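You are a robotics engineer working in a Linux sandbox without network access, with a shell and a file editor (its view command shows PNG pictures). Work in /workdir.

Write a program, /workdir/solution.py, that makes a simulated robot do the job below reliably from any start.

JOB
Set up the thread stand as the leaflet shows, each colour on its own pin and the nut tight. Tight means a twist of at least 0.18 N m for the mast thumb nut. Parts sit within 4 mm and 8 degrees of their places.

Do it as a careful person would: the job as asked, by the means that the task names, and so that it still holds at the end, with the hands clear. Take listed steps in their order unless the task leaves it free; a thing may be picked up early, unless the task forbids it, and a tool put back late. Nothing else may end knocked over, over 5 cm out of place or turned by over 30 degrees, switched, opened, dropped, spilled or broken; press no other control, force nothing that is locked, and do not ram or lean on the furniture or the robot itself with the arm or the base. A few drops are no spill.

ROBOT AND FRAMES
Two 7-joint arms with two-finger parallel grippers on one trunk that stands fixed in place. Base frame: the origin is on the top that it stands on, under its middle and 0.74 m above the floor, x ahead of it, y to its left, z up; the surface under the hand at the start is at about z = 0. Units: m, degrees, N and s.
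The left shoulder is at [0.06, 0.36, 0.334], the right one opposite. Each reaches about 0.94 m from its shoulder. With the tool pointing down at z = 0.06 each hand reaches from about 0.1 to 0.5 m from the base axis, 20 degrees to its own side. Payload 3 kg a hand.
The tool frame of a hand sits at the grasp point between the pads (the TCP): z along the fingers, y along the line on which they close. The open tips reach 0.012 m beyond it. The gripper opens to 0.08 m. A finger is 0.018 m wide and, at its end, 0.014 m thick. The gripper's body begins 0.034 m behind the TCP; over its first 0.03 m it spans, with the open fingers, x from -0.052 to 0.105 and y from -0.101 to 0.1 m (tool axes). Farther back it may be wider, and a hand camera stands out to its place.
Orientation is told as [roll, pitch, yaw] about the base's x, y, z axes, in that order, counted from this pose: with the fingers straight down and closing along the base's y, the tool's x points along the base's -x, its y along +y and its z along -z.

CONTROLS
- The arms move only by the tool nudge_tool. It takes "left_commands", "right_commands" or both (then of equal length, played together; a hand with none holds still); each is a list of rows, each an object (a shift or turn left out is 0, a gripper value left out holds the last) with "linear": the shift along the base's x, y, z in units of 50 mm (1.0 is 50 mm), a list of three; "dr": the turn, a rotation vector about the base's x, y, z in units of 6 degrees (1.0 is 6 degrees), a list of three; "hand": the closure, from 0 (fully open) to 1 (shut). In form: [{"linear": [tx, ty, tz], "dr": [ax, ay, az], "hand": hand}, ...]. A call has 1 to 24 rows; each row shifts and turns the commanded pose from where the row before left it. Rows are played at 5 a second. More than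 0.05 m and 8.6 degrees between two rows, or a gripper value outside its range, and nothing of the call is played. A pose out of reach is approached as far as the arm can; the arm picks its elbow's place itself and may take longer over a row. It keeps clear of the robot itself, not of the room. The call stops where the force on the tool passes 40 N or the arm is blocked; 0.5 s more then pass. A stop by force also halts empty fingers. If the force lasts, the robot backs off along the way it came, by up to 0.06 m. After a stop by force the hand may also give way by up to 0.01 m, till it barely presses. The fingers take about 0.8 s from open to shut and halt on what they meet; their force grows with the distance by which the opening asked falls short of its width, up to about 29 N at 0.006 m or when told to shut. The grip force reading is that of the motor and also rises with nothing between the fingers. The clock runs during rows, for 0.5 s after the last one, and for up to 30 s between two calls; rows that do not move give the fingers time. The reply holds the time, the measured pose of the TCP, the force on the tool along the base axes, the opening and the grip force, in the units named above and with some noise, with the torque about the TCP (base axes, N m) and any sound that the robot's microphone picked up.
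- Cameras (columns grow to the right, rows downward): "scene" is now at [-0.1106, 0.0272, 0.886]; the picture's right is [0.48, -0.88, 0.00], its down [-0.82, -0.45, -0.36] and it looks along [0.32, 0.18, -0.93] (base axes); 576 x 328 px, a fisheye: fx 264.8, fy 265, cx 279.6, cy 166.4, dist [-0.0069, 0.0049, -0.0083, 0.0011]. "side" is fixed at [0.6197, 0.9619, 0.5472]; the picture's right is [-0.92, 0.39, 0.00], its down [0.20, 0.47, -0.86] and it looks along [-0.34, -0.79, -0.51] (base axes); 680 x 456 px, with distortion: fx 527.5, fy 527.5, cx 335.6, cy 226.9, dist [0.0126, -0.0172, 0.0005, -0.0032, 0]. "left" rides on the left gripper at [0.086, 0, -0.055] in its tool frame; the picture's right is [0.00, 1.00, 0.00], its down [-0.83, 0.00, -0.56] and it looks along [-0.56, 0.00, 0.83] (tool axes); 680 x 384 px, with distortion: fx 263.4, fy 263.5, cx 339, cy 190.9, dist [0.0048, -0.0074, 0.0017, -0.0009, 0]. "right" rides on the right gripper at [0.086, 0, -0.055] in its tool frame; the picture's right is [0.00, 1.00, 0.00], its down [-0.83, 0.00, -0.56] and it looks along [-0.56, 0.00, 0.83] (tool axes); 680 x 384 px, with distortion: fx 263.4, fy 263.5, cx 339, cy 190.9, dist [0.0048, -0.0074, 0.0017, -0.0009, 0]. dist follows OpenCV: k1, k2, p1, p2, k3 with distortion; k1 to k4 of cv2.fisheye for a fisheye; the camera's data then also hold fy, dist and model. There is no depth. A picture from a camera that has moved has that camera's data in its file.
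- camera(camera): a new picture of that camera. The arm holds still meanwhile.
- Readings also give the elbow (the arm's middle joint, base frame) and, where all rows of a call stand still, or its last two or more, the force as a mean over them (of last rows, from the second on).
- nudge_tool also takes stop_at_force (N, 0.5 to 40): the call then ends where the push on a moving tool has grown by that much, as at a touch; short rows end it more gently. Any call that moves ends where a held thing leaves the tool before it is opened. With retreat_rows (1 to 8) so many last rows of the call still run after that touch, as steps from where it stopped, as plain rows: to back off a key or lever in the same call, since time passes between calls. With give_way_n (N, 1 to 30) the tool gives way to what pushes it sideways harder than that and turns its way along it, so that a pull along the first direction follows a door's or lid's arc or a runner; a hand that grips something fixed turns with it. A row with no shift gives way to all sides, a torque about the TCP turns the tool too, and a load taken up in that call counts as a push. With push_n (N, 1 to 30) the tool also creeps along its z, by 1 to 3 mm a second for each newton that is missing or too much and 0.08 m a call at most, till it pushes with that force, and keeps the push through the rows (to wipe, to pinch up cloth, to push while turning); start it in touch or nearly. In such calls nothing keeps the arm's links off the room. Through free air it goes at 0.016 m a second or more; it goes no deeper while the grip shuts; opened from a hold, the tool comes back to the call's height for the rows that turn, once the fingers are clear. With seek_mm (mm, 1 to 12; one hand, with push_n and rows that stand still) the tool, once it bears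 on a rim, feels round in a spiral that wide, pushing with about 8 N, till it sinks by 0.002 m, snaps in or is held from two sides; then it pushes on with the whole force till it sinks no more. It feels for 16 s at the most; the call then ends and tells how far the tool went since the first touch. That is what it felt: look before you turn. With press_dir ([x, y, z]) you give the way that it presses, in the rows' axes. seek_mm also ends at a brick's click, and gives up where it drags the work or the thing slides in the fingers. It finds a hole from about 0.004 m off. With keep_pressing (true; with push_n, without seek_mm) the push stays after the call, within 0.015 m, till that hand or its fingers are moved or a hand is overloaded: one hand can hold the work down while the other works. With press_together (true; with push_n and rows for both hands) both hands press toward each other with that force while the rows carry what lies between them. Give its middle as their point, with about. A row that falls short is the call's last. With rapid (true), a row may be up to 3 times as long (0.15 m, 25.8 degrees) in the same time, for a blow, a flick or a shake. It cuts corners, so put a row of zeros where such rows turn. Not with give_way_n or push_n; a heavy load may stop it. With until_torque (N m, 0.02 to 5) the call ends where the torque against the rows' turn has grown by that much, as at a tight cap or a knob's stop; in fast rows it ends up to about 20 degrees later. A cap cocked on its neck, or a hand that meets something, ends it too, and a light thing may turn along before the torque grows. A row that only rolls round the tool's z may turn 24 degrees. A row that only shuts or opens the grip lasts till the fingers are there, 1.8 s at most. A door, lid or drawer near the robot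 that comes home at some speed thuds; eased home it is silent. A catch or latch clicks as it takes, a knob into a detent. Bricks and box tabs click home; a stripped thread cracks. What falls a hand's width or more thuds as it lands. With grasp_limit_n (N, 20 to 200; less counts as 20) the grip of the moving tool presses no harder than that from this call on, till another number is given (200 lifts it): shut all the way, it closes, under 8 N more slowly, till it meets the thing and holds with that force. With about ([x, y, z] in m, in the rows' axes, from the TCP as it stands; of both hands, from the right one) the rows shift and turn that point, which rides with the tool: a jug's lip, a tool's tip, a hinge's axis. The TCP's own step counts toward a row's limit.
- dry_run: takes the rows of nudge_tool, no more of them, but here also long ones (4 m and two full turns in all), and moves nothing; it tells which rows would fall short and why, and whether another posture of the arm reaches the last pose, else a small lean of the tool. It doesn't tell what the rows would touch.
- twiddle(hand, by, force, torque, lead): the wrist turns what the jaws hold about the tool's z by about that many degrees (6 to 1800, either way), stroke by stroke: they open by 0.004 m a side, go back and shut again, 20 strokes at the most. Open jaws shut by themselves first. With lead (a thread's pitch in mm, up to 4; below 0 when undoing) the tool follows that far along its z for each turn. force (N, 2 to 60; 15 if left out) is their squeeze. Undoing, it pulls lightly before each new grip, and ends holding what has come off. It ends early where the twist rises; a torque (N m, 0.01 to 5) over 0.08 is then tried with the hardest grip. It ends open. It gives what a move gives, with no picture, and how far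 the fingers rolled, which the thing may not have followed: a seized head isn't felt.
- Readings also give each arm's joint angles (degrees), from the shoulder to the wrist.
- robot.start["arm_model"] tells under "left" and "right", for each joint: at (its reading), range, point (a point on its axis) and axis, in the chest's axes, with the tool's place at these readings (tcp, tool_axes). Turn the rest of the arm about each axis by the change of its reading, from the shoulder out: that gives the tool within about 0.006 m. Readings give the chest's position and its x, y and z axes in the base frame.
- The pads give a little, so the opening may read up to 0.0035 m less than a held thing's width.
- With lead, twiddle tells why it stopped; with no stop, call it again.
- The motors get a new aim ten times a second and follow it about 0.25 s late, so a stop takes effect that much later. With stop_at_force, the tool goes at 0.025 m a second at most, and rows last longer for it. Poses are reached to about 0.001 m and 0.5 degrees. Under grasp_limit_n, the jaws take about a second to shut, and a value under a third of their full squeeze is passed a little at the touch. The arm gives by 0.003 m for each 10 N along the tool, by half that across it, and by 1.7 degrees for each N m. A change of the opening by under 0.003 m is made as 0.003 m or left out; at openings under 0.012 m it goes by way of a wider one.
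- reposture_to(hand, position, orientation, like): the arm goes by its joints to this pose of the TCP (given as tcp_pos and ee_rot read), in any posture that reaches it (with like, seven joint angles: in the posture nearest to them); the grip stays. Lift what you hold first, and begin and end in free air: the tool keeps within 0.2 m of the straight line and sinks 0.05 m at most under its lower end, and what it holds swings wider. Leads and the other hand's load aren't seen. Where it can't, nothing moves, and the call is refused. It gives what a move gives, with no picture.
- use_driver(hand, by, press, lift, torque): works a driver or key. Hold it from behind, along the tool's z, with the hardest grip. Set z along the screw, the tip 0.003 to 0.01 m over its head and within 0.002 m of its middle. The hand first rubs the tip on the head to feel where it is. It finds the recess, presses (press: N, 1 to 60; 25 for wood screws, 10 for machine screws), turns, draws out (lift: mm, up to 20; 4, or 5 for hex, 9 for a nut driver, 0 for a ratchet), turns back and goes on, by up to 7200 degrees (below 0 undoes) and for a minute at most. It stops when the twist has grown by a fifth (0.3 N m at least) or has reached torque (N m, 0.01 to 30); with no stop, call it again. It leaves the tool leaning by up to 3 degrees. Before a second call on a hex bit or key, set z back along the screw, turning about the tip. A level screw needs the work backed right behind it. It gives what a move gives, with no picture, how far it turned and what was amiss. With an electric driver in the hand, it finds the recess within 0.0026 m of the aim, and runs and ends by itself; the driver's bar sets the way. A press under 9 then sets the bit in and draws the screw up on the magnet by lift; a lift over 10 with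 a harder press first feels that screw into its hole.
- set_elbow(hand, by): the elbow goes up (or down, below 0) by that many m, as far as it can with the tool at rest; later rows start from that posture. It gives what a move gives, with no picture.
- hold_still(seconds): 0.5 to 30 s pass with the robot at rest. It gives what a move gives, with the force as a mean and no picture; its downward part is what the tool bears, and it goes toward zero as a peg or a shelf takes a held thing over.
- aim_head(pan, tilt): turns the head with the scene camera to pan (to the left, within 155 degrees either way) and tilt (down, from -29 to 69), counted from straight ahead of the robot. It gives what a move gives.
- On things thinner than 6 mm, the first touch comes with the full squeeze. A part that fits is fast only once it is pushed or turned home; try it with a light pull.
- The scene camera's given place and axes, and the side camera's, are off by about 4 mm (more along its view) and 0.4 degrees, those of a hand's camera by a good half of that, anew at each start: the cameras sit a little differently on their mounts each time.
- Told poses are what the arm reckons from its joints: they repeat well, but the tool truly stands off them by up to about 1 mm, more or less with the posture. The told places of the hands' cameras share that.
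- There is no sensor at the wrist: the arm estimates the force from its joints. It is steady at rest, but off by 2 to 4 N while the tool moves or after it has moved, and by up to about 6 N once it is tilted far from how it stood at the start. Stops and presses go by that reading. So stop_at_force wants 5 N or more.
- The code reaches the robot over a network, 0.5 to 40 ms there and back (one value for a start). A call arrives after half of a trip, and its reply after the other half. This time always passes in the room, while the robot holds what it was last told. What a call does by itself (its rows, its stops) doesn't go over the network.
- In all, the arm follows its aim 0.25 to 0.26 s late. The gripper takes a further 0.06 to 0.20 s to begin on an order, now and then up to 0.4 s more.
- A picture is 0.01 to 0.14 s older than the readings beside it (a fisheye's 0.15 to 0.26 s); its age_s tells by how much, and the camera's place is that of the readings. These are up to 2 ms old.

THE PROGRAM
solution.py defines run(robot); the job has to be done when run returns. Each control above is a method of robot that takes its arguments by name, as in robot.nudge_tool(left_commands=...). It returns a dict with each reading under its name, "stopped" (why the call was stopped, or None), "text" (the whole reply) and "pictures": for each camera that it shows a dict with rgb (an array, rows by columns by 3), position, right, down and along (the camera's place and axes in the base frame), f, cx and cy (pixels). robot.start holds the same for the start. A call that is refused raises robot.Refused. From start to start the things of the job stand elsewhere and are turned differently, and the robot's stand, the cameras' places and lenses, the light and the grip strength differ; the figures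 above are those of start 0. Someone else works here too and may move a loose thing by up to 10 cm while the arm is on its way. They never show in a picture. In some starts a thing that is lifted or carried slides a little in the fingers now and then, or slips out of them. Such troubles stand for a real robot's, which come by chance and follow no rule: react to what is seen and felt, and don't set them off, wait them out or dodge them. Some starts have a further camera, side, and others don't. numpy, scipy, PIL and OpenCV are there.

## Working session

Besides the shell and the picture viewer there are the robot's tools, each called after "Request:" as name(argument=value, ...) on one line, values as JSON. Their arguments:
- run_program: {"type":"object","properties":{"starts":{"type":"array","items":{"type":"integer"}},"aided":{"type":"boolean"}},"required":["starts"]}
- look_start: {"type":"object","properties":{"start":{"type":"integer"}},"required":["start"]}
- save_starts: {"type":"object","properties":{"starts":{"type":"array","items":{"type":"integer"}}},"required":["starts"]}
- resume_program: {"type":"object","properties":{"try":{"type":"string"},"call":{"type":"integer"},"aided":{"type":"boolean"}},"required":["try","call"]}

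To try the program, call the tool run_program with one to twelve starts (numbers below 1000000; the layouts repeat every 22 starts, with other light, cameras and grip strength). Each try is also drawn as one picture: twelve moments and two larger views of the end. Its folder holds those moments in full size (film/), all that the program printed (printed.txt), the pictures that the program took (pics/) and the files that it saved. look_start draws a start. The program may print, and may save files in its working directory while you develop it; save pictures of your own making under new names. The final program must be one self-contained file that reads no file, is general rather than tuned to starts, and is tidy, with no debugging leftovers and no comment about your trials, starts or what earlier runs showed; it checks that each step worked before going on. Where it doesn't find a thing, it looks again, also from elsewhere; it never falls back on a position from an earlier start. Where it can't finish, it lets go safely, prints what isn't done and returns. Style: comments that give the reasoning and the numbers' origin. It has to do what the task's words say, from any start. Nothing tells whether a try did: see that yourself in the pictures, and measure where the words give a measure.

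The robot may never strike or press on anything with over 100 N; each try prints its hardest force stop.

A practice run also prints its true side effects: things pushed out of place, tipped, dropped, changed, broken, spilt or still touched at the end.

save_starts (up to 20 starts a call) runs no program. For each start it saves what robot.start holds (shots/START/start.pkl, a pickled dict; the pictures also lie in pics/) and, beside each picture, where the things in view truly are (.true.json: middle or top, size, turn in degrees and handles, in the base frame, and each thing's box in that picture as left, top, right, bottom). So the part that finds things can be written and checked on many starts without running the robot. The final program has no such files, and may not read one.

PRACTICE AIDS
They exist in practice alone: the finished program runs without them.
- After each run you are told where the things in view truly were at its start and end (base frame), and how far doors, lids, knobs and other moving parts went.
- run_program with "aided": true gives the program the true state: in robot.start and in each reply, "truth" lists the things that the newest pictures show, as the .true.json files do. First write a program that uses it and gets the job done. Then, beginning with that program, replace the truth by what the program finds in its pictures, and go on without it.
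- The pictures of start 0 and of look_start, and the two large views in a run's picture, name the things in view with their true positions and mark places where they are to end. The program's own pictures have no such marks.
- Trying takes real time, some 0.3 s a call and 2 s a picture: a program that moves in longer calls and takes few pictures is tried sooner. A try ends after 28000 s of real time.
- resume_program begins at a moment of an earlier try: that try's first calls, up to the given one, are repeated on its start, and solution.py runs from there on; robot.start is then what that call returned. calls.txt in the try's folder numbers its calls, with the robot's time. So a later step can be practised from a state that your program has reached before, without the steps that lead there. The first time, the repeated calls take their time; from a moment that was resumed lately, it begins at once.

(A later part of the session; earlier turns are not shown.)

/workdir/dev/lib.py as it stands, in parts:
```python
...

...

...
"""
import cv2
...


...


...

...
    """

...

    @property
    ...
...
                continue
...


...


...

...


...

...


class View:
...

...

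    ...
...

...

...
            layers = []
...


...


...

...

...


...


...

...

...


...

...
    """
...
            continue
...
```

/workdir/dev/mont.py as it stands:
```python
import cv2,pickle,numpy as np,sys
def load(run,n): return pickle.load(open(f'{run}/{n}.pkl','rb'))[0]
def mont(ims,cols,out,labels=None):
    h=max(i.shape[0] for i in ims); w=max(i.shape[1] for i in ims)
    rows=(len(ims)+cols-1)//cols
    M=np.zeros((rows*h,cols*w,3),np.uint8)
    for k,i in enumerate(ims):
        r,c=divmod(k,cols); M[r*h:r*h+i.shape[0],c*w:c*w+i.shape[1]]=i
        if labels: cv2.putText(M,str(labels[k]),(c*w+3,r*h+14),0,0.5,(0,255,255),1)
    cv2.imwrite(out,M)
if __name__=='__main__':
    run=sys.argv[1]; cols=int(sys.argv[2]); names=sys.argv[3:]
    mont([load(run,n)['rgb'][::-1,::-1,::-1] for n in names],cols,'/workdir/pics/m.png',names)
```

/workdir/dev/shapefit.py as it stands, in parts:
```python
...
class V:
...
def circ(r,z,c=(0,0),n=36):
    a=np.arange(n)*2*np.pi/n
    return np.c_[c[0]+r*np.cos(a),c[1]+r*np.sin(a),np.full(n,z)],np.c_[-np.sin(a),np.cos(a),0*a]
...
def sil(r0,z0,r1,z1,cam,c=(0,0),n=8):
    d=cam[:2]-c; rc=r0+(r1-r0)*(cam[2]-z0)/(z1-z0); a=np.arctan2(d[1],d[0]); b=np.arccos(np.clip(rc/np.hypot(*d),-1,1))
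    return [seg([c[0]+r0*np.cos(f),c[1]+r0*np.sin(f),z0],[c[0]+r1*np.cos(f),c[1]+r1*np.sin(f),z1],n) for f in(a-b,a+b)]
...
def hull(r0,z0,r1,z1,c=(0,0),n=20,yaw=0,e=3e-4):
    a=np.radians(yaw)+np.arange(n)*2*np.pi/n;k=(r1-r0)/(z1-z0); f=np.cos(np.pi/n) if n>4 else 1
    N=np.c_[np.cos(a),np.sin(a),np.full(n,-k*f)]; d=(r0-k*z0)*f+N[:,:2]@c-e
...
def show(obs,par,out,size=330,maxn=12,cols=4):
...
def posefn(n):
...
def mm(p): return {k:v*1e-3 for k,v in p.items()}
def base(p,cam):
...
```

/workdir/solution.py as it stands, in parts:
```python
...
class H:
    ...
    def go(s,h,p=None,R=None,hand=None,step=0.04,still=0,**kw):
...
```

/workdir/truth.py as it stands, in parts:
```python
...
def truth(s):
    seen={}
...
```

View /workdir/pics/m.png

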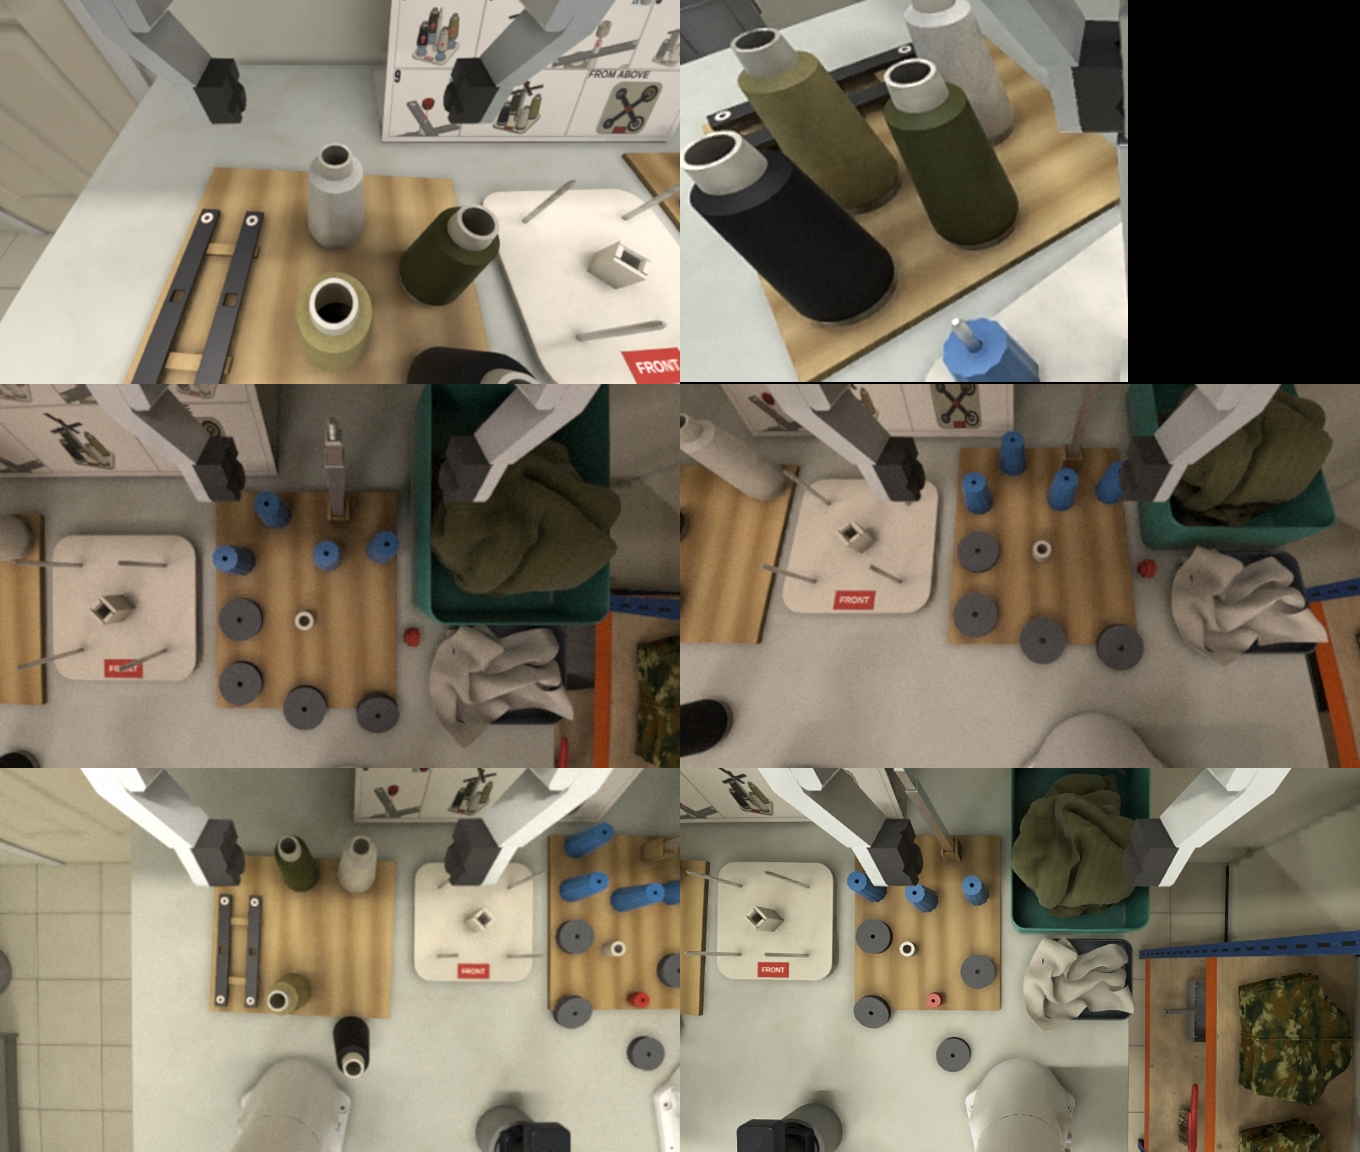

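```bash
mkdir -p /workdir/dev/src && cd /workdir/dev/src && cat > 1_geom.py <<'E'
"""Set up the thread stand as its leaflet shows.

The parts are known shapes. The hand cameras find them by matching those shapes
to the edges in the pictures; a model of the arms and of the workplace chooses
grips and paths that touch nothing else. Every part is looked at before it is
taken, in the hand before it is put on, and again after the hand has let go.

Lengths are in m and angles in rad, except in the drawings of the parts (mm)
and where a name or a comment says degrees. A pose is a 4 x 4 matrix.
"""
import cv2
import numpy as np
from scipy.spatial.transform import Rotation

MM = 1e-3
DEG = np.pi / 180
UP = np.array([0.0, 0.0, 1.0])
HANDS = ('left', 'right')
TOOL_DOWN = np.diag([-1.0, 1.0, -1.0])  # the tool's axes at roll = pitch = yaw = 0


# ------------------------------------------------------------------ geometry

def turn(vector):
    return Rotation.from_rotvec(vector).as_matrix()


def turn_of(matrix):
    return Rotation.from_matrix(matrix).as_rotvec()


def about_y(angle):
    return turn([0, angle, 0])


def about_z(angle):
    return turn([0, 0, angle])


def pose(place=(0, 0, 0), axes=np.eye(3)):
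    result = np.eye(4)
    result[:3, :3], result[:3, 3] = axes, place
    return result


def shifted(frame, shift):
    return pose(frame[:3, 3] + shift, frame[:3, :3])


def inverse(frame):
    return pose(-frame[:3, 3] @ frame[:3, :3], frame[:3, :3].T)


def carry(frame, points):
    """Points given in a frame (or in each of a stack of frames), seen from outside it."""
    return points @ np.swapaxes(frame[..., :3, :3], -1, -2) + frame[..., None, :3, 3]


def between(first, second, share):
    swing = turn_of(second[:3, :3] @ first[:3, :3].T)
    return pose(first[:3, 3] + share * (second[:3, 3] - first[:3, 3]),
                turn(share * swing) @ first[:3, :3])


def distance(first, second):
    return np.linalg.norm(first[:3, 3] - second[:3, 3])


def angle_between(first, second):
    return np.arccos(np.clip(first @ second, -1, 1))


def tilt(frame):
    return angle_between(frame[:3, 2], UP)


def heading(frame):
    return np.arctan2(frame[1, 0], frame[0, 0])


def unit(vectors):
    return vectors / (np.linalg.norm(vectors, axis=-1, keepdims=True) + 1e-12)


def ramp(value, low, high):
    return np.clip((value - low) / (high - low), 0, 1)


# A solid is a convex body: rows (n, d) of planes, with n . x + d < 0 inside. All
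# have as many planes, so that one product tests points against many of them.
SIDES = 16


def frustum(r0, z0, r1, z1, at=(0, 0)):
    angles = np.arange(SIDES) * 2 * np.pi / SIDES
    inset = np.cos(np.pi / SIDES)  # inscribed, so that it never hides its own outline
    slope = inset * (r1 - r0) / (z1 - z0)
    normals = np.c_[np.cos(angles), np.sin(angles), np.full(SIDES, -slope)]
    sides = np.c_[normals, slope * z0 - inset * r0 - normals[:, :2] @ at] / np.hypot(1, slope)
    return np.r_[sides, [[0, 0, 1, -z1], [0, 0, -1, z0]]]


def box(low, high):
    planes = np.r_[np.c_[np.eye(3), -np.array(high)], np.c_[-np.eye(3), low]]
    return np.resize(planes, (SIDES + 2, 4))


def placed(solids, frame):
    return np.asarray(solids) @ inverse(frame)


def plane_distances(points, solids):
    flat = solids.reshape(-1, 4)
    return (points @ flat[:, :3].T + flat[:, 3]).reshape(len(points), *solids.shape[:2])


def hidden(points, eye, solids):
    """Which points have a solid between them and the eye."""
    near, far = plane_distances(points, solids), plane_distances(eye[None], solids)
    near = near + 0.3 * MM  # a point on a solid's surface is not inside it
    with np.errstate(divide='ignore', invalid='ignore'):
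        crossing = near / (near - far)
    enters = np.where(far < near, crossing, 0).max(axis=2)
    leaves = np.where(far > near, crossing, 1).min(axis=2)
    return (enters < leaves).any(axis=1)


E
cat > 2_shapes.py <<'E'
# -------------------------------------------------------------------- shapes

class Shape:
    """The drawing of a part, in mm, standing on z = 0 as it does on the stand.

    It gives the edges that a camera sees, solids that hide or block things,
    spots where the part shows its colour, and points that outline its bulk.
    """

    def __init__(self, name, colour):
        self.name, self.colour = name, colour
        self.points, self.tangents = np.zeros((0, 3)), np.zeros((0, 3))
        self.spots, self.bulk = np.zeros((0, 3)), np.zeros((0, 3))
        self.rounds, self.solids = [], []

    @property
    def height(self):
        return self.bulk[:, 2].max()

    @property
    def radius(self):
        return np.hypot(*self.bulk[:, :2].T).max()

    @staticmethod
    def circle(radius, z, at=(0, 0), count=None):
        count = count or int(np.clip(radius * 1.6, 10, 36))
        angles = np.arange(count) * 2 * np.pi / count
        out = np.c_[np.cos(angles), np.sin(angles), np.zeros(count)]
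        return (radius * out + [*at, z]) * MM, np.cross(UP, out)

    def add(self, points, tangents):
        self.points, self.tangents = np.r_[self.points, points], np.r_[self.tangents, tangents]
        return self

    def ring(self, radius, z, at=(0, 0)):
        return self.add(*self.circle(radius, z, at))

    def line(self, start, end):
        span = np.subtract(end, start)
        count = int(np.clip(np.linalg.norm(span) / 7, 3, 16))
        shares = (np.arange(count)[:, None] + 1) / (count + 1)  # corners are blurred: left out
        return self.add((start + shares * span) * MM, np.tile(unit(span), (count, 1)))

    @staticmethod
    def corners(half_x, half_y, z, at=(0, 0), degrees=0):
        flat = np.array([[1, 1, 0], [-1, 1, 0], [-1, -1, 0], [1, -1, 0]]) * [half_x, half_y, 0]
        return flat @ about_z(degrees * DEG).T + [*at, z]

    def oblong(self, *size, **where):
        corners = self.corners(*size, **where)
        for start, end in zip(corners, np.roll(corners, 1, axis=0)):
            self.line(start, end)
        return self

    def round(self, r0, z0, r1, z1, at=(0, 0), rims=(0, 1)):
        self.rounds.append(np.array([r0, z0, r1, z1, *at]) * MM)
        self.solids.append(frustum(r0 * MM, z0 * MM, r1 * MM, z1 * MM, np.array(at) * MM))
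        for share in np.linspace(0, 1, 2 + int((z1 - z0) / 12)):
            radius = r0 + share * (r1 - r0)
            self.bulk = np.r_[self.bulk, self.circle(radius, z0 + share * (z1 - z0), at, 12)[0]]
        for rim in rims:
            self.ring(*((r0, z0), (r1, z1))[rim], at)
        return self

    def block(self, half_x, half_y, z0, z1, degrees=0, rims=(0, 1)):
        solid = box(np.array([-half_x, -half_y, z0]) * MM, np.array([half_x, half_y, z1]) * MM)
        self.solids.append(placed(solid, pose(axes=about_z(degrees * DEG))))
        for z in np.linspace(z0, z1, 2 + int((z1 - z0) / 12)):
            for reach in np.linspace(half_x, 0, 1 + int(half_x / 12), endpoint=False):
                self.bulk = np.r_[self.bulk, self.corners(reach, half_y, z, degrees=degrees) * MM]
        if z1 - z0 > 10:
            for foot in self.corners(half_x, half_y, z0, degrees=degrees):
                self.line(foot, foot + [0, 0, z1 - z0])
        for rim in rims:
            self.oblong(half_x, half_y, (z0, z1)[rim], degrees=degrees)
        return self

    def paint(self, *circles):
        self.spots = np.concatenate([self.spots] + [self.circle(*c, count=8)[0] for c in circles])
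        return self

    def edges(self, eye):
        """Points and tangents of the creases, and of the round bodies' outlines from the eye."""
        points, tangents = [self.points], [self.tangents]
        for r0, z0, r1, z1, x, y in self.rounds:
            level = r0 + (r1 - r0) * (eye[2] - z0) / (z1 - z0)  # the radius at the eye's height
            away = np.hypot(eye[0] - x, eye[1] - y)
            if abs(level) >= away or z1 - z0 < 8 * MM:
                continue
            count = int(np.clip((z1 - z0) / (5 * MM), 2, 14))
            shares = (np.arange(count)[:, None] + 1) / (count + 1)
            for side in (-1, 1):
                angle = np.arctan2(eye[1] - y, eye[0] - x) + side * np.arccos(level / away)
                out = np.array([np.cos(angle), np.sin(angle), 0])
                span = (r1 - r0) * out + (z1 - z0) * UP
                points.append(r0 * out + [x, y, z0] + shares * span)
                tangents.append(np.tile(unit(span), (count, 1)))
        return np.concatenate(points), np.concatenate(tangents)


# The sizes were measured on the parts, by fitting these drawings to close pictures.
PIN_PITCH, PIN_TOP, PLATE_TOP = 58, 90, 14
LABEL_X = -83  # the base's x runs from its FRONT label to its back


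def draw_base():
    shape = Shape('base', 'red').oblong(13, 27, PLATE_TOP, at=(LABEL_X, 0))
    shape.spots = np.concatenate([Shape.corners(9.5, y, PLATE_TOP, at=(LABEL_X, 0)) for y in (8, 22)]) * MM
    shape.solids.append(box([-0.099, -0.099, 0], [0.099, 0.099, 12.5 * MM]))
    shape.block(13.3, 13.3, PLATE_TOP, 44, degrees=45, rims=(0,))  # the mast's socket
    shape.oblong(13.3, 13.3, 45.8, degrees=45).oblong(7.25, 7.25, 42.7, degrees=45)
    for quarter in range(4):
        axes = about_z(quarter * np.pi / 2)
        shape.line(axes @ [99.3, -69, 13], axes @ [99.3, 69, 13])
        points, tangents = Shape.circle(30.3, 13, (69, 69), 20)
        shape.add(points[1:5] @ axes.T, tangents[1:5] @ axes.T)
        shape.round(3, PLATE_TOP, 3, PIN_TOP - 2, (axes @ [PIN_PITCH, PIN_PITCH, 0])[:2], rims=())
    return shape


def draw_mast():
    shape = Shape('mast', None).block(6.8, 6.8, 0, 176.3).block(4.9, 4.9, 176.3, 203.3, rims=(1,))
    return shape.round(2.9, 203.3, 2.9, 219, rims=()).ring(2, 220)


def draw_arm():
    shape = Shape('guide arm', 'dark').block(94, 10, 0, 6, rims=(1,)).oblong(5.3, 5.3, 6)
    for x in (-82, 82):  # the eyelets
        shape.ring(6, 6.3, (x, 0)).ring(3, 6.3, (x, 0))
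    return shape.paint((5, 6, (-60, 0)), (5, 6, (-25, 0)), (5, 6, (25, 0)), (5, 6, (60, 0)))


BASE, MAST, ARM = draw_base(), draw_mast(), draw_arm()
PAD = Shape('pad', 'dark').round(29, 0, 29, 10).ring(3.8, 10).ring(3.8, 0).paint((20, 10), (20, 0))
HOLDER = (Shape('holder', 'blue').round(20.9, 0, 15, 50).ring(3.1, 50).ring(3.1, 0)
          .paint((9, 50), (18, 25), (12, 0)))
CONE = (Shape('cone', 'pale').round(30, 0, 22, 92).round(22, 92, 15, 99, rims=(1,))
        .round(15, 99, 14, 118, rims=(1,)).ring(11.5, 118).paint((12.8, 118), (14.5, 110)))
SPACER = (Shape('spacer', 'pale').round(12, 0, 12, 18).ring(7.4, 18).ring(7.4, 0)
          .paint((9.7, 18), (12, 9), (9.7, 0)))
NUT = (Shape('nut', 'red').round(7.8, 0, 7.8, 5.7, rims=(0,)).round(12.7, 5.7, 12.7, 15.8)
       .ring(2.9, 15.8).ring(2.9, 0).paint((8, 15.8), (12.7, 11), (10, 5.7)))
# The wooden socket in which the mast is kept; it is fixed to the workplace.
RACK = Shape("mast's rest", None).block(13.5, 13.5, 0, 30)


class Part:
    def __init__(self, shape, frame):
        self.shape, self.pose = shape, frame

    @property
    def middle(self):
        return self.pose[:3, 3] + self.pose[:3, 2] * self.shape.height / 2

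    def solids(self):
        return placed(self.shape.solids, self.pose)


def solids_of(parts):
    return np.concatenate([np.zeros((0, SIDES + 2, 4))] + [part.solids() for part in parts])


def finger_solids(gap):
    """In the tool's frame: 14 mm thick at the tips, 26 mm at the palm; 1 mm is added round them."""
    finger = box([-0.011, gap / 2 - MM, -0.06], [0.011, 0.1, 0.013])
    finger[6] = np.array([0, 1, 0.26, -gap / 2 - 0.0185]) / np.hypot(1, 0.26)
    return np.array([finger, finger * [1, -1, 1, 1]])


E
cat > 3_vision.py <<'E'
# -------------------------------------------------------------------- vision

BINS = 8  # directions of an edge that the search tells apart
CLEAR_EDGE = 0.07  # a step in colour over one pixel, as a share of the brightness; grain gives 0.03


class Camera:
    """A hand camera. It sits a few mm off its told place; that offset is fitted on the base."""

    def __init__(self):
        self.offset = np.zeros(6)
        self.maps = None


class View:
    """A picture from a hand camera, freed of its distortion."""

    def __init__(self, picture, camera, tool, gap):
        self.camera, self.tool = camera, tool
        self.focal = np.array([picture['f'], picture.get('fy', picture['f'])])
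        self.centre = np.array([picture['cx'], picture['cy']])
        self.size = np.array(picture['rgb'].shape[1::-1])
        if camera.maps is None:
            lens = np.array([[self.focal[0], 0, self.centre[0]], [0, self.focal[1], self.centre[1]], [0, 0, 1]])
            model = cv2.fisheye if 'fisheye' in picture.get('model', '') else cv2
            camera.maps = model.initUndistortRectifyMap(
                lens, np.array(picture.get('dist', [0.0] * 5)), np.eye(3), lens,
                tuple(map(int, self.size)), cv2.CV_32FC1)
        flat = cv2.remap(picture['rgb'].astype(np.float32), *camera.maps, cv2.INTER_CUBIC,
                         borderMode=cv2.BORDER_REPLICATE)
        self.image = np.maximum(cv2.GaussianBlur(flat, (0, 0), 0.6), 0)
        axes = turn(turn_of(np.c_[picture['right'], picture['down'], picture['along']]))
        self.told = pose(picture['position'], axes)
        self.fingers = placed(finger_solids(gap), tool)
        self.layers = None

    @property
    def pose(self):
        return self.told @ pose(self.camera.offset[:3], turn(self.camera.offset[3:]))

    def pixels(self, local):
        return local[..., :2] / np.maximum(local[..., 2:], 1e-3) * self.focal + self.centre

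    def inside(self, pixels):
        return ((pixels > 6) & (pixels < self.size - 7)).all(axis=-1)

    def sees(self, points, solids):
        frame = self.pose
        seen = self.inside(self.pixels(carry(inverse(frame), points)))
        if seen.any():
            seen[seen] = ~hidden(points[seen], frame[:3, 3], np.r_[solids, self.fingers])
        return seen

    def colours(self, points):
        pixels = np.round(self.pixels(carry(inverse(self.pose), points))).astype(int)
        return self.image[pixels[:, 1], pixels[:, 0]]

    def outline(self, part):
        """The part's edges that it does not hide itself: their points, and normals in the picture."""
        frame = self.pose
        eye = carry(inverse(part.pose), frame[None, :3, 3])[0]
        points, tangents = part.shape.edges(eye)
        shown = ~hidden(points, eye, np.array(part.shape.solids))
        to_camera = inverse(frame) @ part.pose
        local, ahead = carry(to_camera, points[shown]), tangents[shown] @ to_camera[:3, :3].T
        along = unit(ahead[:, :2] * local[:, 2:] - local[:, :2] * ahead[:, 2:])
        return carry(frame, local), np.c_[along[:, 1], -along[:, 0]]

    def find_edges(self, pixels, normals, reach):
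        """For each point, the offset along its normal of the likeliest edge, and how clear that is."""
        steps = np.arange(-reach - 1, reach + 1.01, 0.5)
        tangents = normals[:, ::-1] * [-1, 1]
        lines = pixels[:, None] + steps[:, None] * normals[:, None]
        rows = [cv2.remap(self.image, (lines + side * tangents[:, None]).astype(np.float32), None,
                          cv2.INTER_LINEAR, borderMode=cv2.BORDER_REPLICATE) for side in (-1, 0, 1)]
        profile = sum(rows) / 3
        slope = np.linalg.norm(profile[:, 2:] - profile[:, :-2], axis=2)
        askew = np.linalg.norm(rows[2] - rows[0], axis=2)[:, 2:-2] / 2  # an edge that crosses ours
        before, here, after = slope[:, :-2], slope[:, 1:-1], slope[:, 2:]
        clear = (here - askew) / (np.linalg.norm(profile[:, 2:-2], axis=2) + 60) / CLEAR_EDGE
        clear = np.maximum(clear, 0) * ((here >= after) & (here > before))
        steps = steps[2:-2]
        best = (np.sqrt(clear) * np.exp(-(steps / reach) ** 2)).argmax(axis=1)
        pick = np.arange(len(best)), best
        bend = np.minimum((before - 2 * here + after)[pick], -1e-6)
        offsets = steps[best] + np.clip(0.25 * (before - after)[pick] / bend, -0.5, 0.5)
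        return offsets, ramp(clear[pick], 0.25, 1)

    def search_layers(self):
        """Maps of the edges in each direction, followed by maps of the parts' colours."""
        if self.layers is None:
            image = cv2.GaussianBlur(self.image, (0, 0), 0.6)
            dy, dx = np.gradient(image / CLEAR_EDGE, axis=(0, 1))
            bright = np.linalg.norm(image, axis=2) + 60
            xx, xy, yy = (dx * dx).sum(2), (dx * dy).sum(2), (dy * dy).sum(2)
            slopes = [np.sqrt(np.maximum(c * c * xx + 2 * c * s * xy + s * s * yy, 0)) / bright
                      for c, s in zip(np.cos(np.arange(BINS) * np.pi / BINS), np.sin(np.arange(BINS) * np.pi / BINS))]
            layers = []
            for index, slope in enumerate(slopes):
                edge = ramp(slope - 1.2 * slopes[index - BINS // 2], 0.2, 1).astype(np.float32)
                edge = cv2.GaussianBlur(edge, (0, 0), 0.7)
                layers.append(edge - 0.5 * cv2.blur(edge, (15, 15)))  # clutter matches anything
            light = np.percentile(image.mean(axis=2), 80)
            layers += [likeness(image, colour, light) for colour in COLOURS]
            self.layers = np.array(layers, np.float16)
        return self.layers


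COLOURS = ('red', 'blue', 'dark', 'pale')


def likeness(rgb, colour, light):
    """0 to 1. Ratios are used, with room for casts of 15 %; light is the bright table's level."""
    red, green, blue = np.moveaxis(rgb, -1, 0)
    if colour == 'red':  # wood has red - green = green - blue
        return ramp((red - 2 * green + blue) / (red + green + 20), 0.06, 0.16) * ramp(red / (green + 5), 1.1, 1.3)
    if colour == 'blue':
        return ramp((blue - (red + green) / 2) / (blue + 20), 0.12, 0.25)
    grey = ramp((rgb.max(axis=-1) - rgb.min(axis=-1)) / (rgb.max(axis=-1) + 30), 0.42, 0.28)
    level = rgb.mean(axis=-1) / light
    return grey * (ramp(level, 0.95, 0.7) if colour == 'dark' else ramp(level, 0.25, 0.45))


def slide(view, part, reach, step):
    """Scores of the part's match at level shifts of up to reach from its place."""
    layers, to_camera = view.search_layers(), inverse(view.pose)
    line = np.arange(-reach, reach + step / 2, step)
    shifts = np.stack(np.meshgrid(line, line, [0]), axis=-1).reshape(-1, 3)
    moves = (shifts @ to_camera[:3, :3].T).astype(np.float32)

    def read(points, layer):
        local = carry(to_camera, points).astype(np.float32)[:, None] + moves
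        depth = np.maximum(local[..., 2], 1e-3)
        u, v = (local[..., k] / depth * np.float32(view.focal[k]) + np.float32(view.centre[k] + 0.5) for k in (0, 1))
        inside = (u > 3) & (v > 3) & (u < view.size[0] - 3) & (v < view.size[1] - 3)
        index = (layer * view.size[1] + v.astype(int)) * view.size[0] + u.astype(int)
        values = layers.ravel()[index * inside] * inside
        return values.sum(axis=0, dtype=float) / np.maximum(inside.sum(axis=0), 0.7 * len(points))

    scores = np.ones(len(shifts))
    if part.shape.colour:
        spots = carry(part.pose, part.shape.spots)
        spots = spots[~hidden(spots, view.pose[:3, 3], part.solids())]
        if len(spots):
            scores = ramp(read(spots, BINS + COLOURS.index(part.shape.colour)), 0.2, 0.7)
    if scores.max() > 0.5:
        points, normals = view.outline(part)
        bins = np.round(np.arctan2(normals[:, 1], normals[:, 0]) / np.pi * BINS).astype(int) % BINS
        every = 1 + len(points) // 90
        return shifts, scores * read(points[::every], bins[::every, None])
    return shifts, 0 * scores


def matches(part, view, reach, solids):
    """Seen edge points of the part, their normals, offsets to the picture's edges, and clearness."""
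    points, normals = view.outline(part)
    seen = view.sees(points, solids)
    points, normals = points[seen], normals[seen]
    if len(points) == 0:
        return points, normals, np.zeros(0), np.zeros(0), 0.0
    pixels = view.pixels(carry(inverse(view.pose), points))
    return (points, normals, *view.find_edges(pixels, normals, reach), seen.mean())


def in_the_way(part, view, others):
    """The solids of those other parts that may hide some of this one."""
    eye = view.pose[:3, 3]

    def cone_of(thing):
        line = thing.middle - eye
        size = np.hypot(thing.shape.radius, thing.shape.height / 2) * 1.2
        return unit(line), np.arcsin(min(1, size / np.linalg.norm(line)))

    line, width = cone_of(part)
    cones = [(other, *cone_of(other)) for other in others if other is not part]
    return solids_of([other for other, to, wide in cones if angle_between(line, to) < width + wide])


def fit(part, views, others, spread, reaches=(4, 3, 2, 2), prior=None, camera=None):
    """Move the part (and a camera's offset, if one is given) till its edges lie on the pictures'.

    spread holds how far the part may stray from the prior pose: three shifts
    and three turns, in the base's axes or, after a matrix, in that one's.
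    """
    prior = part.pose.copy() if prior is None else prior
    axes = np.kron(np.eye(2), spread[0] if len(spread) == 2 else np.eye(3))
    stiff = np.zeros((12, 12))
    stiff[:6, :6] = axes / np.array(spread[1] if len(spread) == 2 else spread) ** 2 @ axes.T
    stiff[6:, 6:] = np.diag(1 / np.repeat([3 * MM, 0.3 * DEG], 3) ** 2)  # the told error of a mount
    screens = [in_the_way(part, view, others) for view in views]
    for reach in reaches:
        rows, errors, weights = [np.zeros((0, 12))], [np.zeros(0)], [np.zeros(0)]
        for view, solids in zip(views, screens):
            points, normals, offsets, clear, _ = matches(part, view, reach, solids)
            frame = view.pose
            local = carry(inverse(frame), points)
            pull = normals * view.focal / local[:, 2:]
            pull = np.c_[pull, -(pull * local[:, :2]).sum(axis=1) / local[:, 2]]  # pixels for each m
            outer = pull @ frame[:3, :3].T
            mount = -np.c_[pull, np.cross(local, pull)] * (view.camera is camera)
            rows.append(np.c_[outer, np.cross(points - part.pose[:3, 3], outer), mount])
            errors.append(offsets)
            # Errors of about 0.3 px are shared along an edge: a view counts as 25 points at most.
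            weights.append(clear / 0.3 ** 2 / max(1, clear.sum() / 25))
        rows, errors, weights = map(np.concatenate, (rows, errors, weights))
        strayed = np.r_[part.pose[:3, 3] - prior[:3, 3], turn_of(part.pose[:3, :3] @ prior[:3, :3].T),
                        camera.offset if camera else np.zeros(6)]
        step = np.zeros(12)
        for scale in reach * np.array([0.6, 0.35, 0.25, 0.2, 0.2]):
            robust = rows.T * (weights / (1 + ((errors - rows @ step) / scale) ** 2))
            step = np.linalg.solve(robust @ rows + stiff, robust @ errors - stiff @ strayed)
        part.pose = pose(part.pose[:3, 3] + step[:3], turn(step[3:6]) @ part.pose[:3, :3])
        if camera:
            camera.offset = camera.offset + step[6:]


def support(part, views, others, slack=0.8):
    """The share of the part's visible edges that the pictures confirm within slack pixels,
    lowered where its colour is wrong; and how much of it they show, in whole views."""
    scores, shares, tints = [], [], []
    for view in views:
        solids = in_the_way(part, view, others)
        _, _, offsets, clear, share = matches(part, view, 2, solids)
        if share < 0.15:
            continue
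        scores.append(np.mean(clear * ramp(abs(offsets), 1.5 * slack, 0.5 * slack)))
        shares.append(share)
        if part.shape.colour:
            spots = carry(part.pose, part.shape.spots)
            spots = spots[view.sees(spots, np.r_[solids, part.solids()])]
            light = np.percentile(view.image[::8, ::8].mean(axis=2), 80)
            tints.extend(likeness(view.colours(spots), part.shape.colour, light))
    if not scores:
        return 0.0, 0.0
    return np.average(scores, weights=shares) * (ramp(np.mean(tints), 0.1, 0.6) if tints else 1), sum(shares)


E
cat > ../build.py <<'E'
import glob,sys
src=''.join(open(f).read() for f in sorted(glob.glob('/workdir/dev/src/[0-9]*.py')))
open('/workdir/dev/lib.py','w').write(src)
if len(sys.argv)>1:
    extra='' if sys.argv[1]=='final' else open(sys.argv[1]).read()
    open('/workdir/solution.py','w').write(src+extra)
E
cat > ../tools.py <<'E'
import pickle,sys,time
sys.path.insert(0,'/workdir/dev');sys.path.insert(0,'/workdir')
from lib import *
from mont import mont
np.set_printoptions(precision=1,suppress=True,linewidth=170)
MOUNT=pose([.086,0,-.055],turn(turn_of(np.c_[[0,1,0],[-.83,0,-.56],[-.56,0,.83]])))
def view(run,name,cam,gap=.08):
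    p=pickle.load(open(f'/workdir/runs/{run}/{name}.pkl','rb'))[0]
    told=pose(p['position'],turn(turn_of(np.c_[p['right'],p['down'],p['along']])))
    return View(p,cam,told@inverse(MOUNT),gap)
def P(shape,x,y,z=0,yaw=0): return Part(shape,pose(np.array([x,y,z])*MM,about_z(yaw*DEG)))
def desc(p): return f"{p.shape.name} {(p.pose[:3,3]*1e3)} tilt {tilt(p.pose)/DEG:.1f} yaw {heading(p.pose)/DEG:.1f}"
def overlay(v,parts,others=(),size=330,crop=True):
    uvs=[];cols=[]
    for p in parts:
        pts,n,off,cl,sh=matches(p,v,2,in_the_way(p,v,list(others)+list(parts)))
        if len(pts): uvs.append(v.pixels(carry(inverse(v.pose),pts)));cols+= [(0,255,0) if c>.5 and abs(o)<.8 else (0,0,255) for o,c in zip(off,cl)]
    uv=np.concatenate(uvs) if uvs else np.zeros((0,2))
    if crop and len(uv):
        c=(uv.min(0)+uv.max(0))/2; sc=size/((uv.max(0)-uv.min(0)).max()*1.15+10); sz=(size,size)
    else: c=np.array([340,192]);sc=1;sz=(680,384)
    A=np.array([[-sc,0,sz[0]/2+sc*c[0]],[0,-sc,sz[1]/2+sc*c[1]]])
    im=cv2.warpAffine(np.clip(v.image,0,255).astype(np.uint8)[...,::-1].copy(),A,sz,flags=cv2.INTER_CUBIC)
    for a,col in zip(uv@A[:,:2].T+A[:,2],cols): cv2.circle(im,tuple(np.round(a*16).astype(int)),16 if crop else 8,col,-1,cv2.LINE_AA,4)
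    return im
def save(ims,cols,labels=None): mont(ims,cols,'/workdir/pics/m.png',labels)
E
cd .. && python3 build.py && cat > t1.py <<'E'
from tools import *
L,R=Camera(),Camera()
t=time.time()
rv=[view('005_start0',f'rb{i}',R) for i in range(10)]
b=P(BASE,349,154,0,1)
fit(b,rv,[],[.02,.02,.001,.002,.002,.1],reaches=(8,6,4,3,2,2),camera=R);print(desc(b),R.offset*1e3,support(b,rv,[]),time.time()-t)
import os;print(os.listdir('../runs/004_start0'))
lv=[view('004_start0',n,L) for n in('a6','a7')]+[view('009_start0',n,L,.02) for n in('arm1_over','arm2_after','arm1_after','con1_pre')]
for v in lv: print(v.pose[:3,3]*1e3,v.pose[:3,2]*10)
fit(b,lv,[],[.0005,.0005,.0005,.001,.001,.003],reaches=(8,6,4,3,2,2),camera=L);print(desc(b),L.offset*1e3,[support(b,[v],[]) for v in lv])
pickle.dump((L.offset,R.offset),open('off0.pkl','wb'))
cones=[P(CONE,x+1,y,8) for x,y in((345,332),(296,424),(252,338),(403,424))]
cv=[view('009_start0',n,R,.01) for n in('mast_in','spa_over')]+[view('004_start0',n,L) for n in('a7','a8')]+[lv[-1]]
for c in cones: fit(c,cv,cones,[.005,.005,.0005,.002,.002,.1],reaches=(6,4,3));print(desc(c),support(c,cv,cones))
arms=[P(ARM,322,522,15,-4),P(ARM,325,572,15,-4)]
av=[view('004_start0',n,L) for n in('a7','a8')]+[view('009_start0',n,L,.036) for n in('arm1_pre','arm2_pre')]
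for c in arms: fit(c,av,cones,[.005,.005,.0005,.002,.002,.1],reaches=(6,4,3));print(desc(c),support(c,av,cones))
save([overlay(cv[0],[cones[2]],cones,400),overlay(cv[0],[cones[0]],cones,400),overlay(cv[2],[cones[3]],cones,400),overlay(cv[2],[cones[1]],cones,400),overlay(av[1],arms,cones,400),overlay(av[3],arms,cones,400),overlay(rv[3],[b],[],400),overlay(lv[0],[b],[],400)],4)
E
python3 t1.py
```

```text
base [349.2 153.6  -0.4] tilt 0.0 yaw 1.6 [-0.5 -3.2 -0.2 -1.   5.1 -3.5] (np.float64(0.8590674943430732), np.float64(9.341405160390517)) 0.19532275199890137
['film', 'calls.txt', 'solution.py', 'a8.pkl', 'a2.pkl', 'a3.pkl', 'a4.pkl', 'a1.pkl', 'a7.pkl', 'a9.pkl', 'printed.txt', 'a6.pkl', 'a10.pkl', 'pics', 'a5.pkl', 'film.png']
[261.3 156.2 204.4] [ 5.7 -0.1 -8.2]
[264.2 420.6 275.5] [ 5.6 -0.  -8.3]
[286.6 212.8 302.4] [ 4.1 -3.9 -8.3]
[287.7  92.1 325.1] [ 3.9  4.1 -8.2]
[285.  213.5 325.6] [ 4.1 -3.9 -8.3]
[240.6 344.3 276.8] [ 3.6  4.3 -8.3]
base [347.8 154.8  -0.5] tilt 0.1 yaw 1.5 [ 2.9  1.9 -0.1 -2.3 -1.9  0. ] [(np.float64(0.8091336016757449), np.float64(0.875)), (np.float64(0.7464651450253581), np.float64(0.6583333333333333)), (np.float64(0.5062188790744744), np.float64(0.9323671497584541)), (np.float64(0.45854071845870975), np.float64(0.940677966101695)), (np.float64(0.5255133417239116), np.float64(0.9326923076923077)), (np.float64(0.8988519132392304), np.float64(0.175))]
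cone [346.7 332.4   9.8] tilt 0.1 yaw -0.0 (np.float64(0.27269567149391194), np.float64(4.0))
cone [297.8 426.    7.8] tilt 0.1 yaw -0.3 (np.float64(0.2549088918344317), np.float64(4.111584516847675))
cone [252.3 339.1  11.8] tilt 0.3 yaw -0.6 (np.float64(0.32112437888210715), np.float64(2.9193602693602694))
cone [401.9 423.6   8.6] tilt 0.5 yaw 0.1 (np.float64(0.25472191265574945), np.float64(3.843183371300659))
guide arm [320.7 523.5  14.7] tilt 0.4 yaw -3.8 (np.float64(0.6328690125675689), np.float64(2.8999999999999995))
guide arm [323.9 573.5  14.5] tilt 0.1 yaw -3.9 (np.float64(0.6604333212033968), np.float64(3.0444444444444443))
```

View /workdir/pics/m.png

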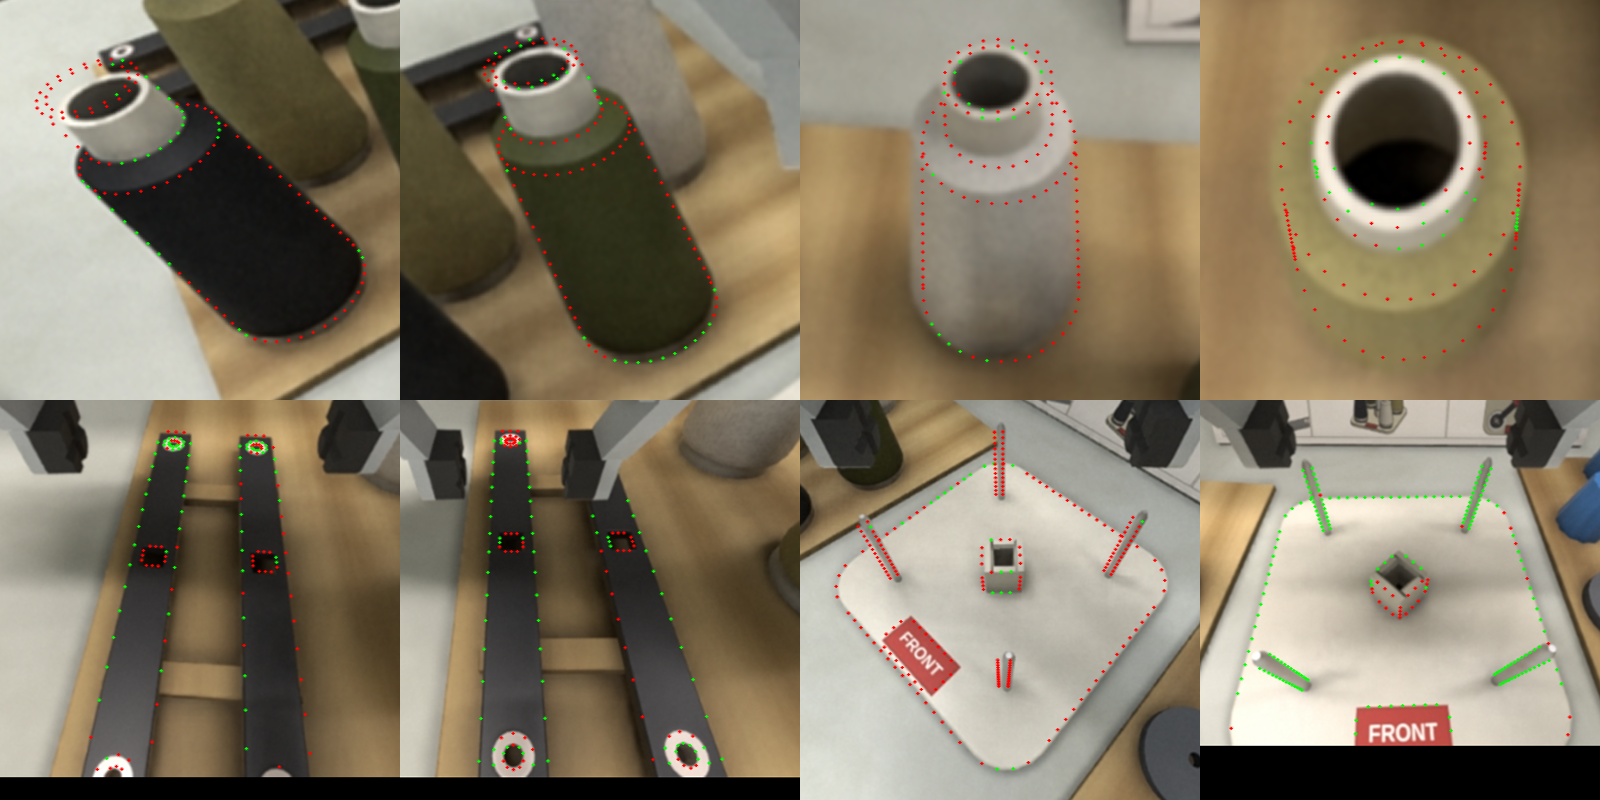

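```bash
cd /workdir/dev && cat > s3.py <<'E'
from shapefit import *
Lo,Ro=pickle.load(open('off0.pkl','rb'))
names=[('009_start0','mast_in','R'),('009_start0','spa_over','R'),('009_start0','spa_after','R'),('004_start0','a7','L'),('004_start0','a8','L'),('009_start0','con1_pre','L'),('009_start0','arm1_over','L'),('009_start0','arm1_pre','L'),('009_start0','arm2_pre','L'),('009_start0','arm2_held','L'),('009_start0','arm1_held','L')]
views=[V(load('../runs/'+r,n),h) for r,n,h in names]
par={f'L{i}':Lo[i]*1e3 for i in range(6)};par.update({f'R{i}':Ro[i]*1e3 for i in range(6)})
def cone(p,cam):
    p=mm(p);E=[circ(p['cr0'],p['cz0']),circ(p['cr1'],p['cz1']),circ(p['ct1'],p['ch'],n=24),circ(p['ci'],p['ch'],n=24),circ(p['ct0'],p['cz2'],n=24)]+sil(p['cr0'],p['cz0'],p['cr1'],p['cz1'],cam,n=12)+sil(p['ct0'],p['cz2'],p['ct1'],p['ch'],cam,n=4)
    return E,[hull(p['cr0'],p['cz0'],p['cr1'],p['cz1']),hull(p['cr1'],p['cz1'],p['ct0'],p['cz2']),hull(p['ct0'],p['cz2'],p['ct1'],p['ch'])]
par.update(cr0=31,cz0=5,cr1=23.5,cz1=96,cz2=101,ct0=14.5,ct1=13,ci=10.5,ch=118)
M=[];fr=[]
for n,x,y,vs in(('gR',346,332,(0,1,2)),('kR',253,338,(0,1,2)),('gL',345,333,(3,5,6,10)),('hL',296,425,(3,4,5,10)),('wL',403,425,(3,4,5,10))):
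    par.update({n+'x':x,n+'y':y,n+'z':8 if n[1]=='R' else 7.6});M.append((cone,posefn(n),vs));fr+=[n+'x',n+'y']
O=fit(M,views,par,fr+'cr0 cz0 cr1 cz1 cz2 ct0 ct1 ci ch'.split(),rngs=(5,4,3,2,2))
par.update(al=94,aw=10,ah=6,ai=5.3,eo=6,ei=3,ex=82,a1x=320.7,a1y=523.5,a1z=14.6,a1a=-4,a2x=323.9,a2y=573.5,a2z=14.6,a2a=-4)
O2=fit([(arm,posefn('a1'),(3,4,7,8)),(arm,posefn('a2'),(3,4,7,8))],views,par,'a1x a1y a1a a2x a2y a2a al aw ah ai eo ei ex'.split(),rngs=(4,3,2,2))
show([O[0],O[3],O[6],O[10],O[14],O[15],O2[1],O2[2]],par,'../pics/m.png',size=380)
E
python3 s3.py
```

```text
{'gRx': 346.15, 'gRy': 329.49, 'kRx': 253.06, 'kRy': 335.45, 'gLx': 344.6, 'gLy': 333.4, 'hLx': 295.54, 'hLy': 425.5, 'wLx': 401.49, 'wLy': 425.58, 'cr0': 30.6, 'cz0': 11.8, 'cr1': 22.35, 'cz1': 99.65, 'cz2': 104.99, 'ct0': 14.56, 'ct1': 10.05, 'ci': 10.06, 'ch': 118.64} med 0.229
{'a1x': 320.15, 'a1y': 523.56, 'a1a': -3.77, 'a2x': 323.5, 'a2y': 573.44, 'a2a': -3.92, 'al': 93.16, 'aw': 9.88, 'ah': 6.44, 'ai': 5.34, 'eo': 6.12, 'ei': 2.73, 'ex': 81.73} med 0.324
```

View /workdir/pics/m.png

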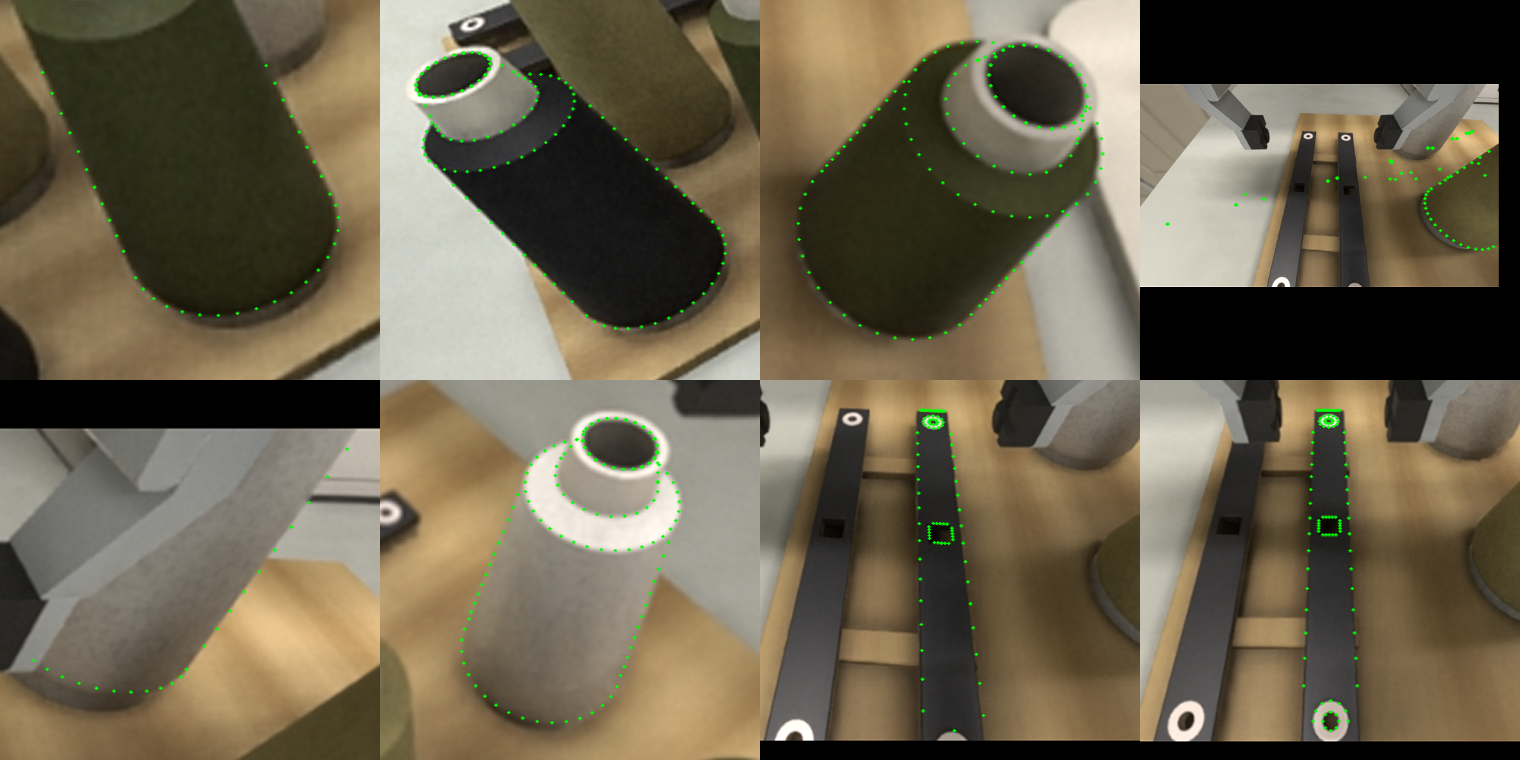

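```bash
cd /workdir/dev && cat > s4.py <<'E'
from tools import *
import lib
def cone(r_f,z0,r0,r1,z1,z2,t0,t1,ti,h):
    return (Shape('cone','pale').round(r_f,0,r_f-1.5,z0,rims=(0,)).round(r0,z0,r1,z1).round(r1,z1,t0,z2,rims=(1,)).round(t0,z2,t1,h,rims=(1,)).ring(ti,h))
from truth import truth
sets=[]
for run in ('006_start22','006_start24','006_start27','007_start34','007_start37','007_start41'):
    s=int(run[-2:]);T=truth(s%22);C=Camera()
    T=T if isinstance(T,list) else T
    vs=[view(run,n,C) for n in('L0','L1','L2','L3','L4','L5','L6')]
    tb=[t for t in T if 'base' in t['name']][0]
    b=P(BASE,tb['middle'][0]*1e3,tb['middle'][1]*1e3,0,tb['turn']+90)
    fit(b,vs,[],[.02,.02,.0005,.002,.002,.1],reaches=(8,6,4,3,2,2),camera=C)
    cs=[P(CONE,t['middle'][0]*1e3,t['middle'][1]*1e3,8) for t in T if 'overlock' in t['name'] and abs(t['middle'][2]-.067)<.0005]
    sets.append((vs,cs));print(run,desc(b),C.offset*1e3,len(cs))
x=np.array([28.5,10,30.8,22.5,98.5,104,14.5,13,10.2,118])
def ev(x,refit):
    sh=cone(*x);sc=[]
    for vs,cs in sets:
        for c in cs:
            c.shape=sh
            if refit: fit(c,vs[1:],cs,[.005,.005,.0003,.002,.002,.1],reaches=(3,2),prior=pose([*c.pose[:2,3],.008]))
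            sh.colour=None;sc.append(support(c,vs[1:],cs)[0])
    return np.mean(sc)
for st in(1,.5,.25):
    best=ev(x,True)
    for i in range(len(x)):
        for d in(1,-1):
            ok=False
            while True:
                y=x.copy();y[i]+=d*st*(2 if i in(1,4,5) else 1 if i in (0,9) else .6);s=ev(y,False)
                if s>best: best,x,ok=s,y,True
                else: break
            if ok: break
    print(x,best)
ev(x,True)
vs,cs=sets[1];vs2,cs2=sets[3]
save([overlay(v,[c],k,300) for v,k in((vs[5],cs),(vs2[5],cs2)) for c in k[:4]],4)
E
python3 -c "
import sys;sys.path.insert(0,'..')
import os;os.chdir('..')
from truth import truth;print(str(truth(0))[:600])"; cat ../truth.py
```

```text
[{'name': 'cone holder', 'centre': [0.42, -0.01, 0.033], 'size': [0.043, 0.043, 0.05], 'yaw': -90.0, 'tilt': 0, 'foot_top_z': [0.008, 0.058], 'box': [61, 67, 121, 104]}, {'name': 'cone holder', 'centre': [0.415, -0.09, 0.033], 'size': [0.043, 0.043, 0.05], 'yaw': -90.0, 'tilt': 0, 'foot_top_z': [0.008, 0.058], 'box': [-5, 63, 62, 101]}, {'name': 'cone holder', 'centre': [0.466, -0.197, 0.033], 'size': [0.043, 0.043, 0.05], 'yaw': -143.0, 'tilt': 0, 'foot_top_z': [0.008, 0.058], 'box': [-14, 102, 13, 135]}, {'name': 'cone holder', 'centre': [0.485, -0.06, 0.033], 'size': [0.043, 0.043, 0.05], '
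import json,glob
def truth(s):
    seen={}
    for f in glob.glob(f'shots/{s}/pics/*.true.json'):
        for t in json.load(open(f))['things']:
            seen[(t['name'],tuple(t['centre']))]=t
    return sorted(seen.values(),key=lambda t:t['name'])
if __name__=='__main__':
    import pickle
    for s in range(24):
        d=pickle.load(open(f'shots/{s}/start.pkl','rb'))
        print('==',s,d['left_tcp_pos'],d['right_tcp_pos'],d['arm_model']['left']['point'][0],d['chest position'],list(d['pictures']))
        last=None;line=''
        for t in truth(s):
            if t['name']!=last:
                line+=' | '+t['name'].split()[-1]; last=t['name']
            c=t['centre']; line+=f" ({c[0]*1000:.0f},{c[1]*1000:.0f}"+(f",{t['yaw']:.0f}d" if t['name'].split()[-1] in('base','arm','mast') else '')+')'
        print(line)
```

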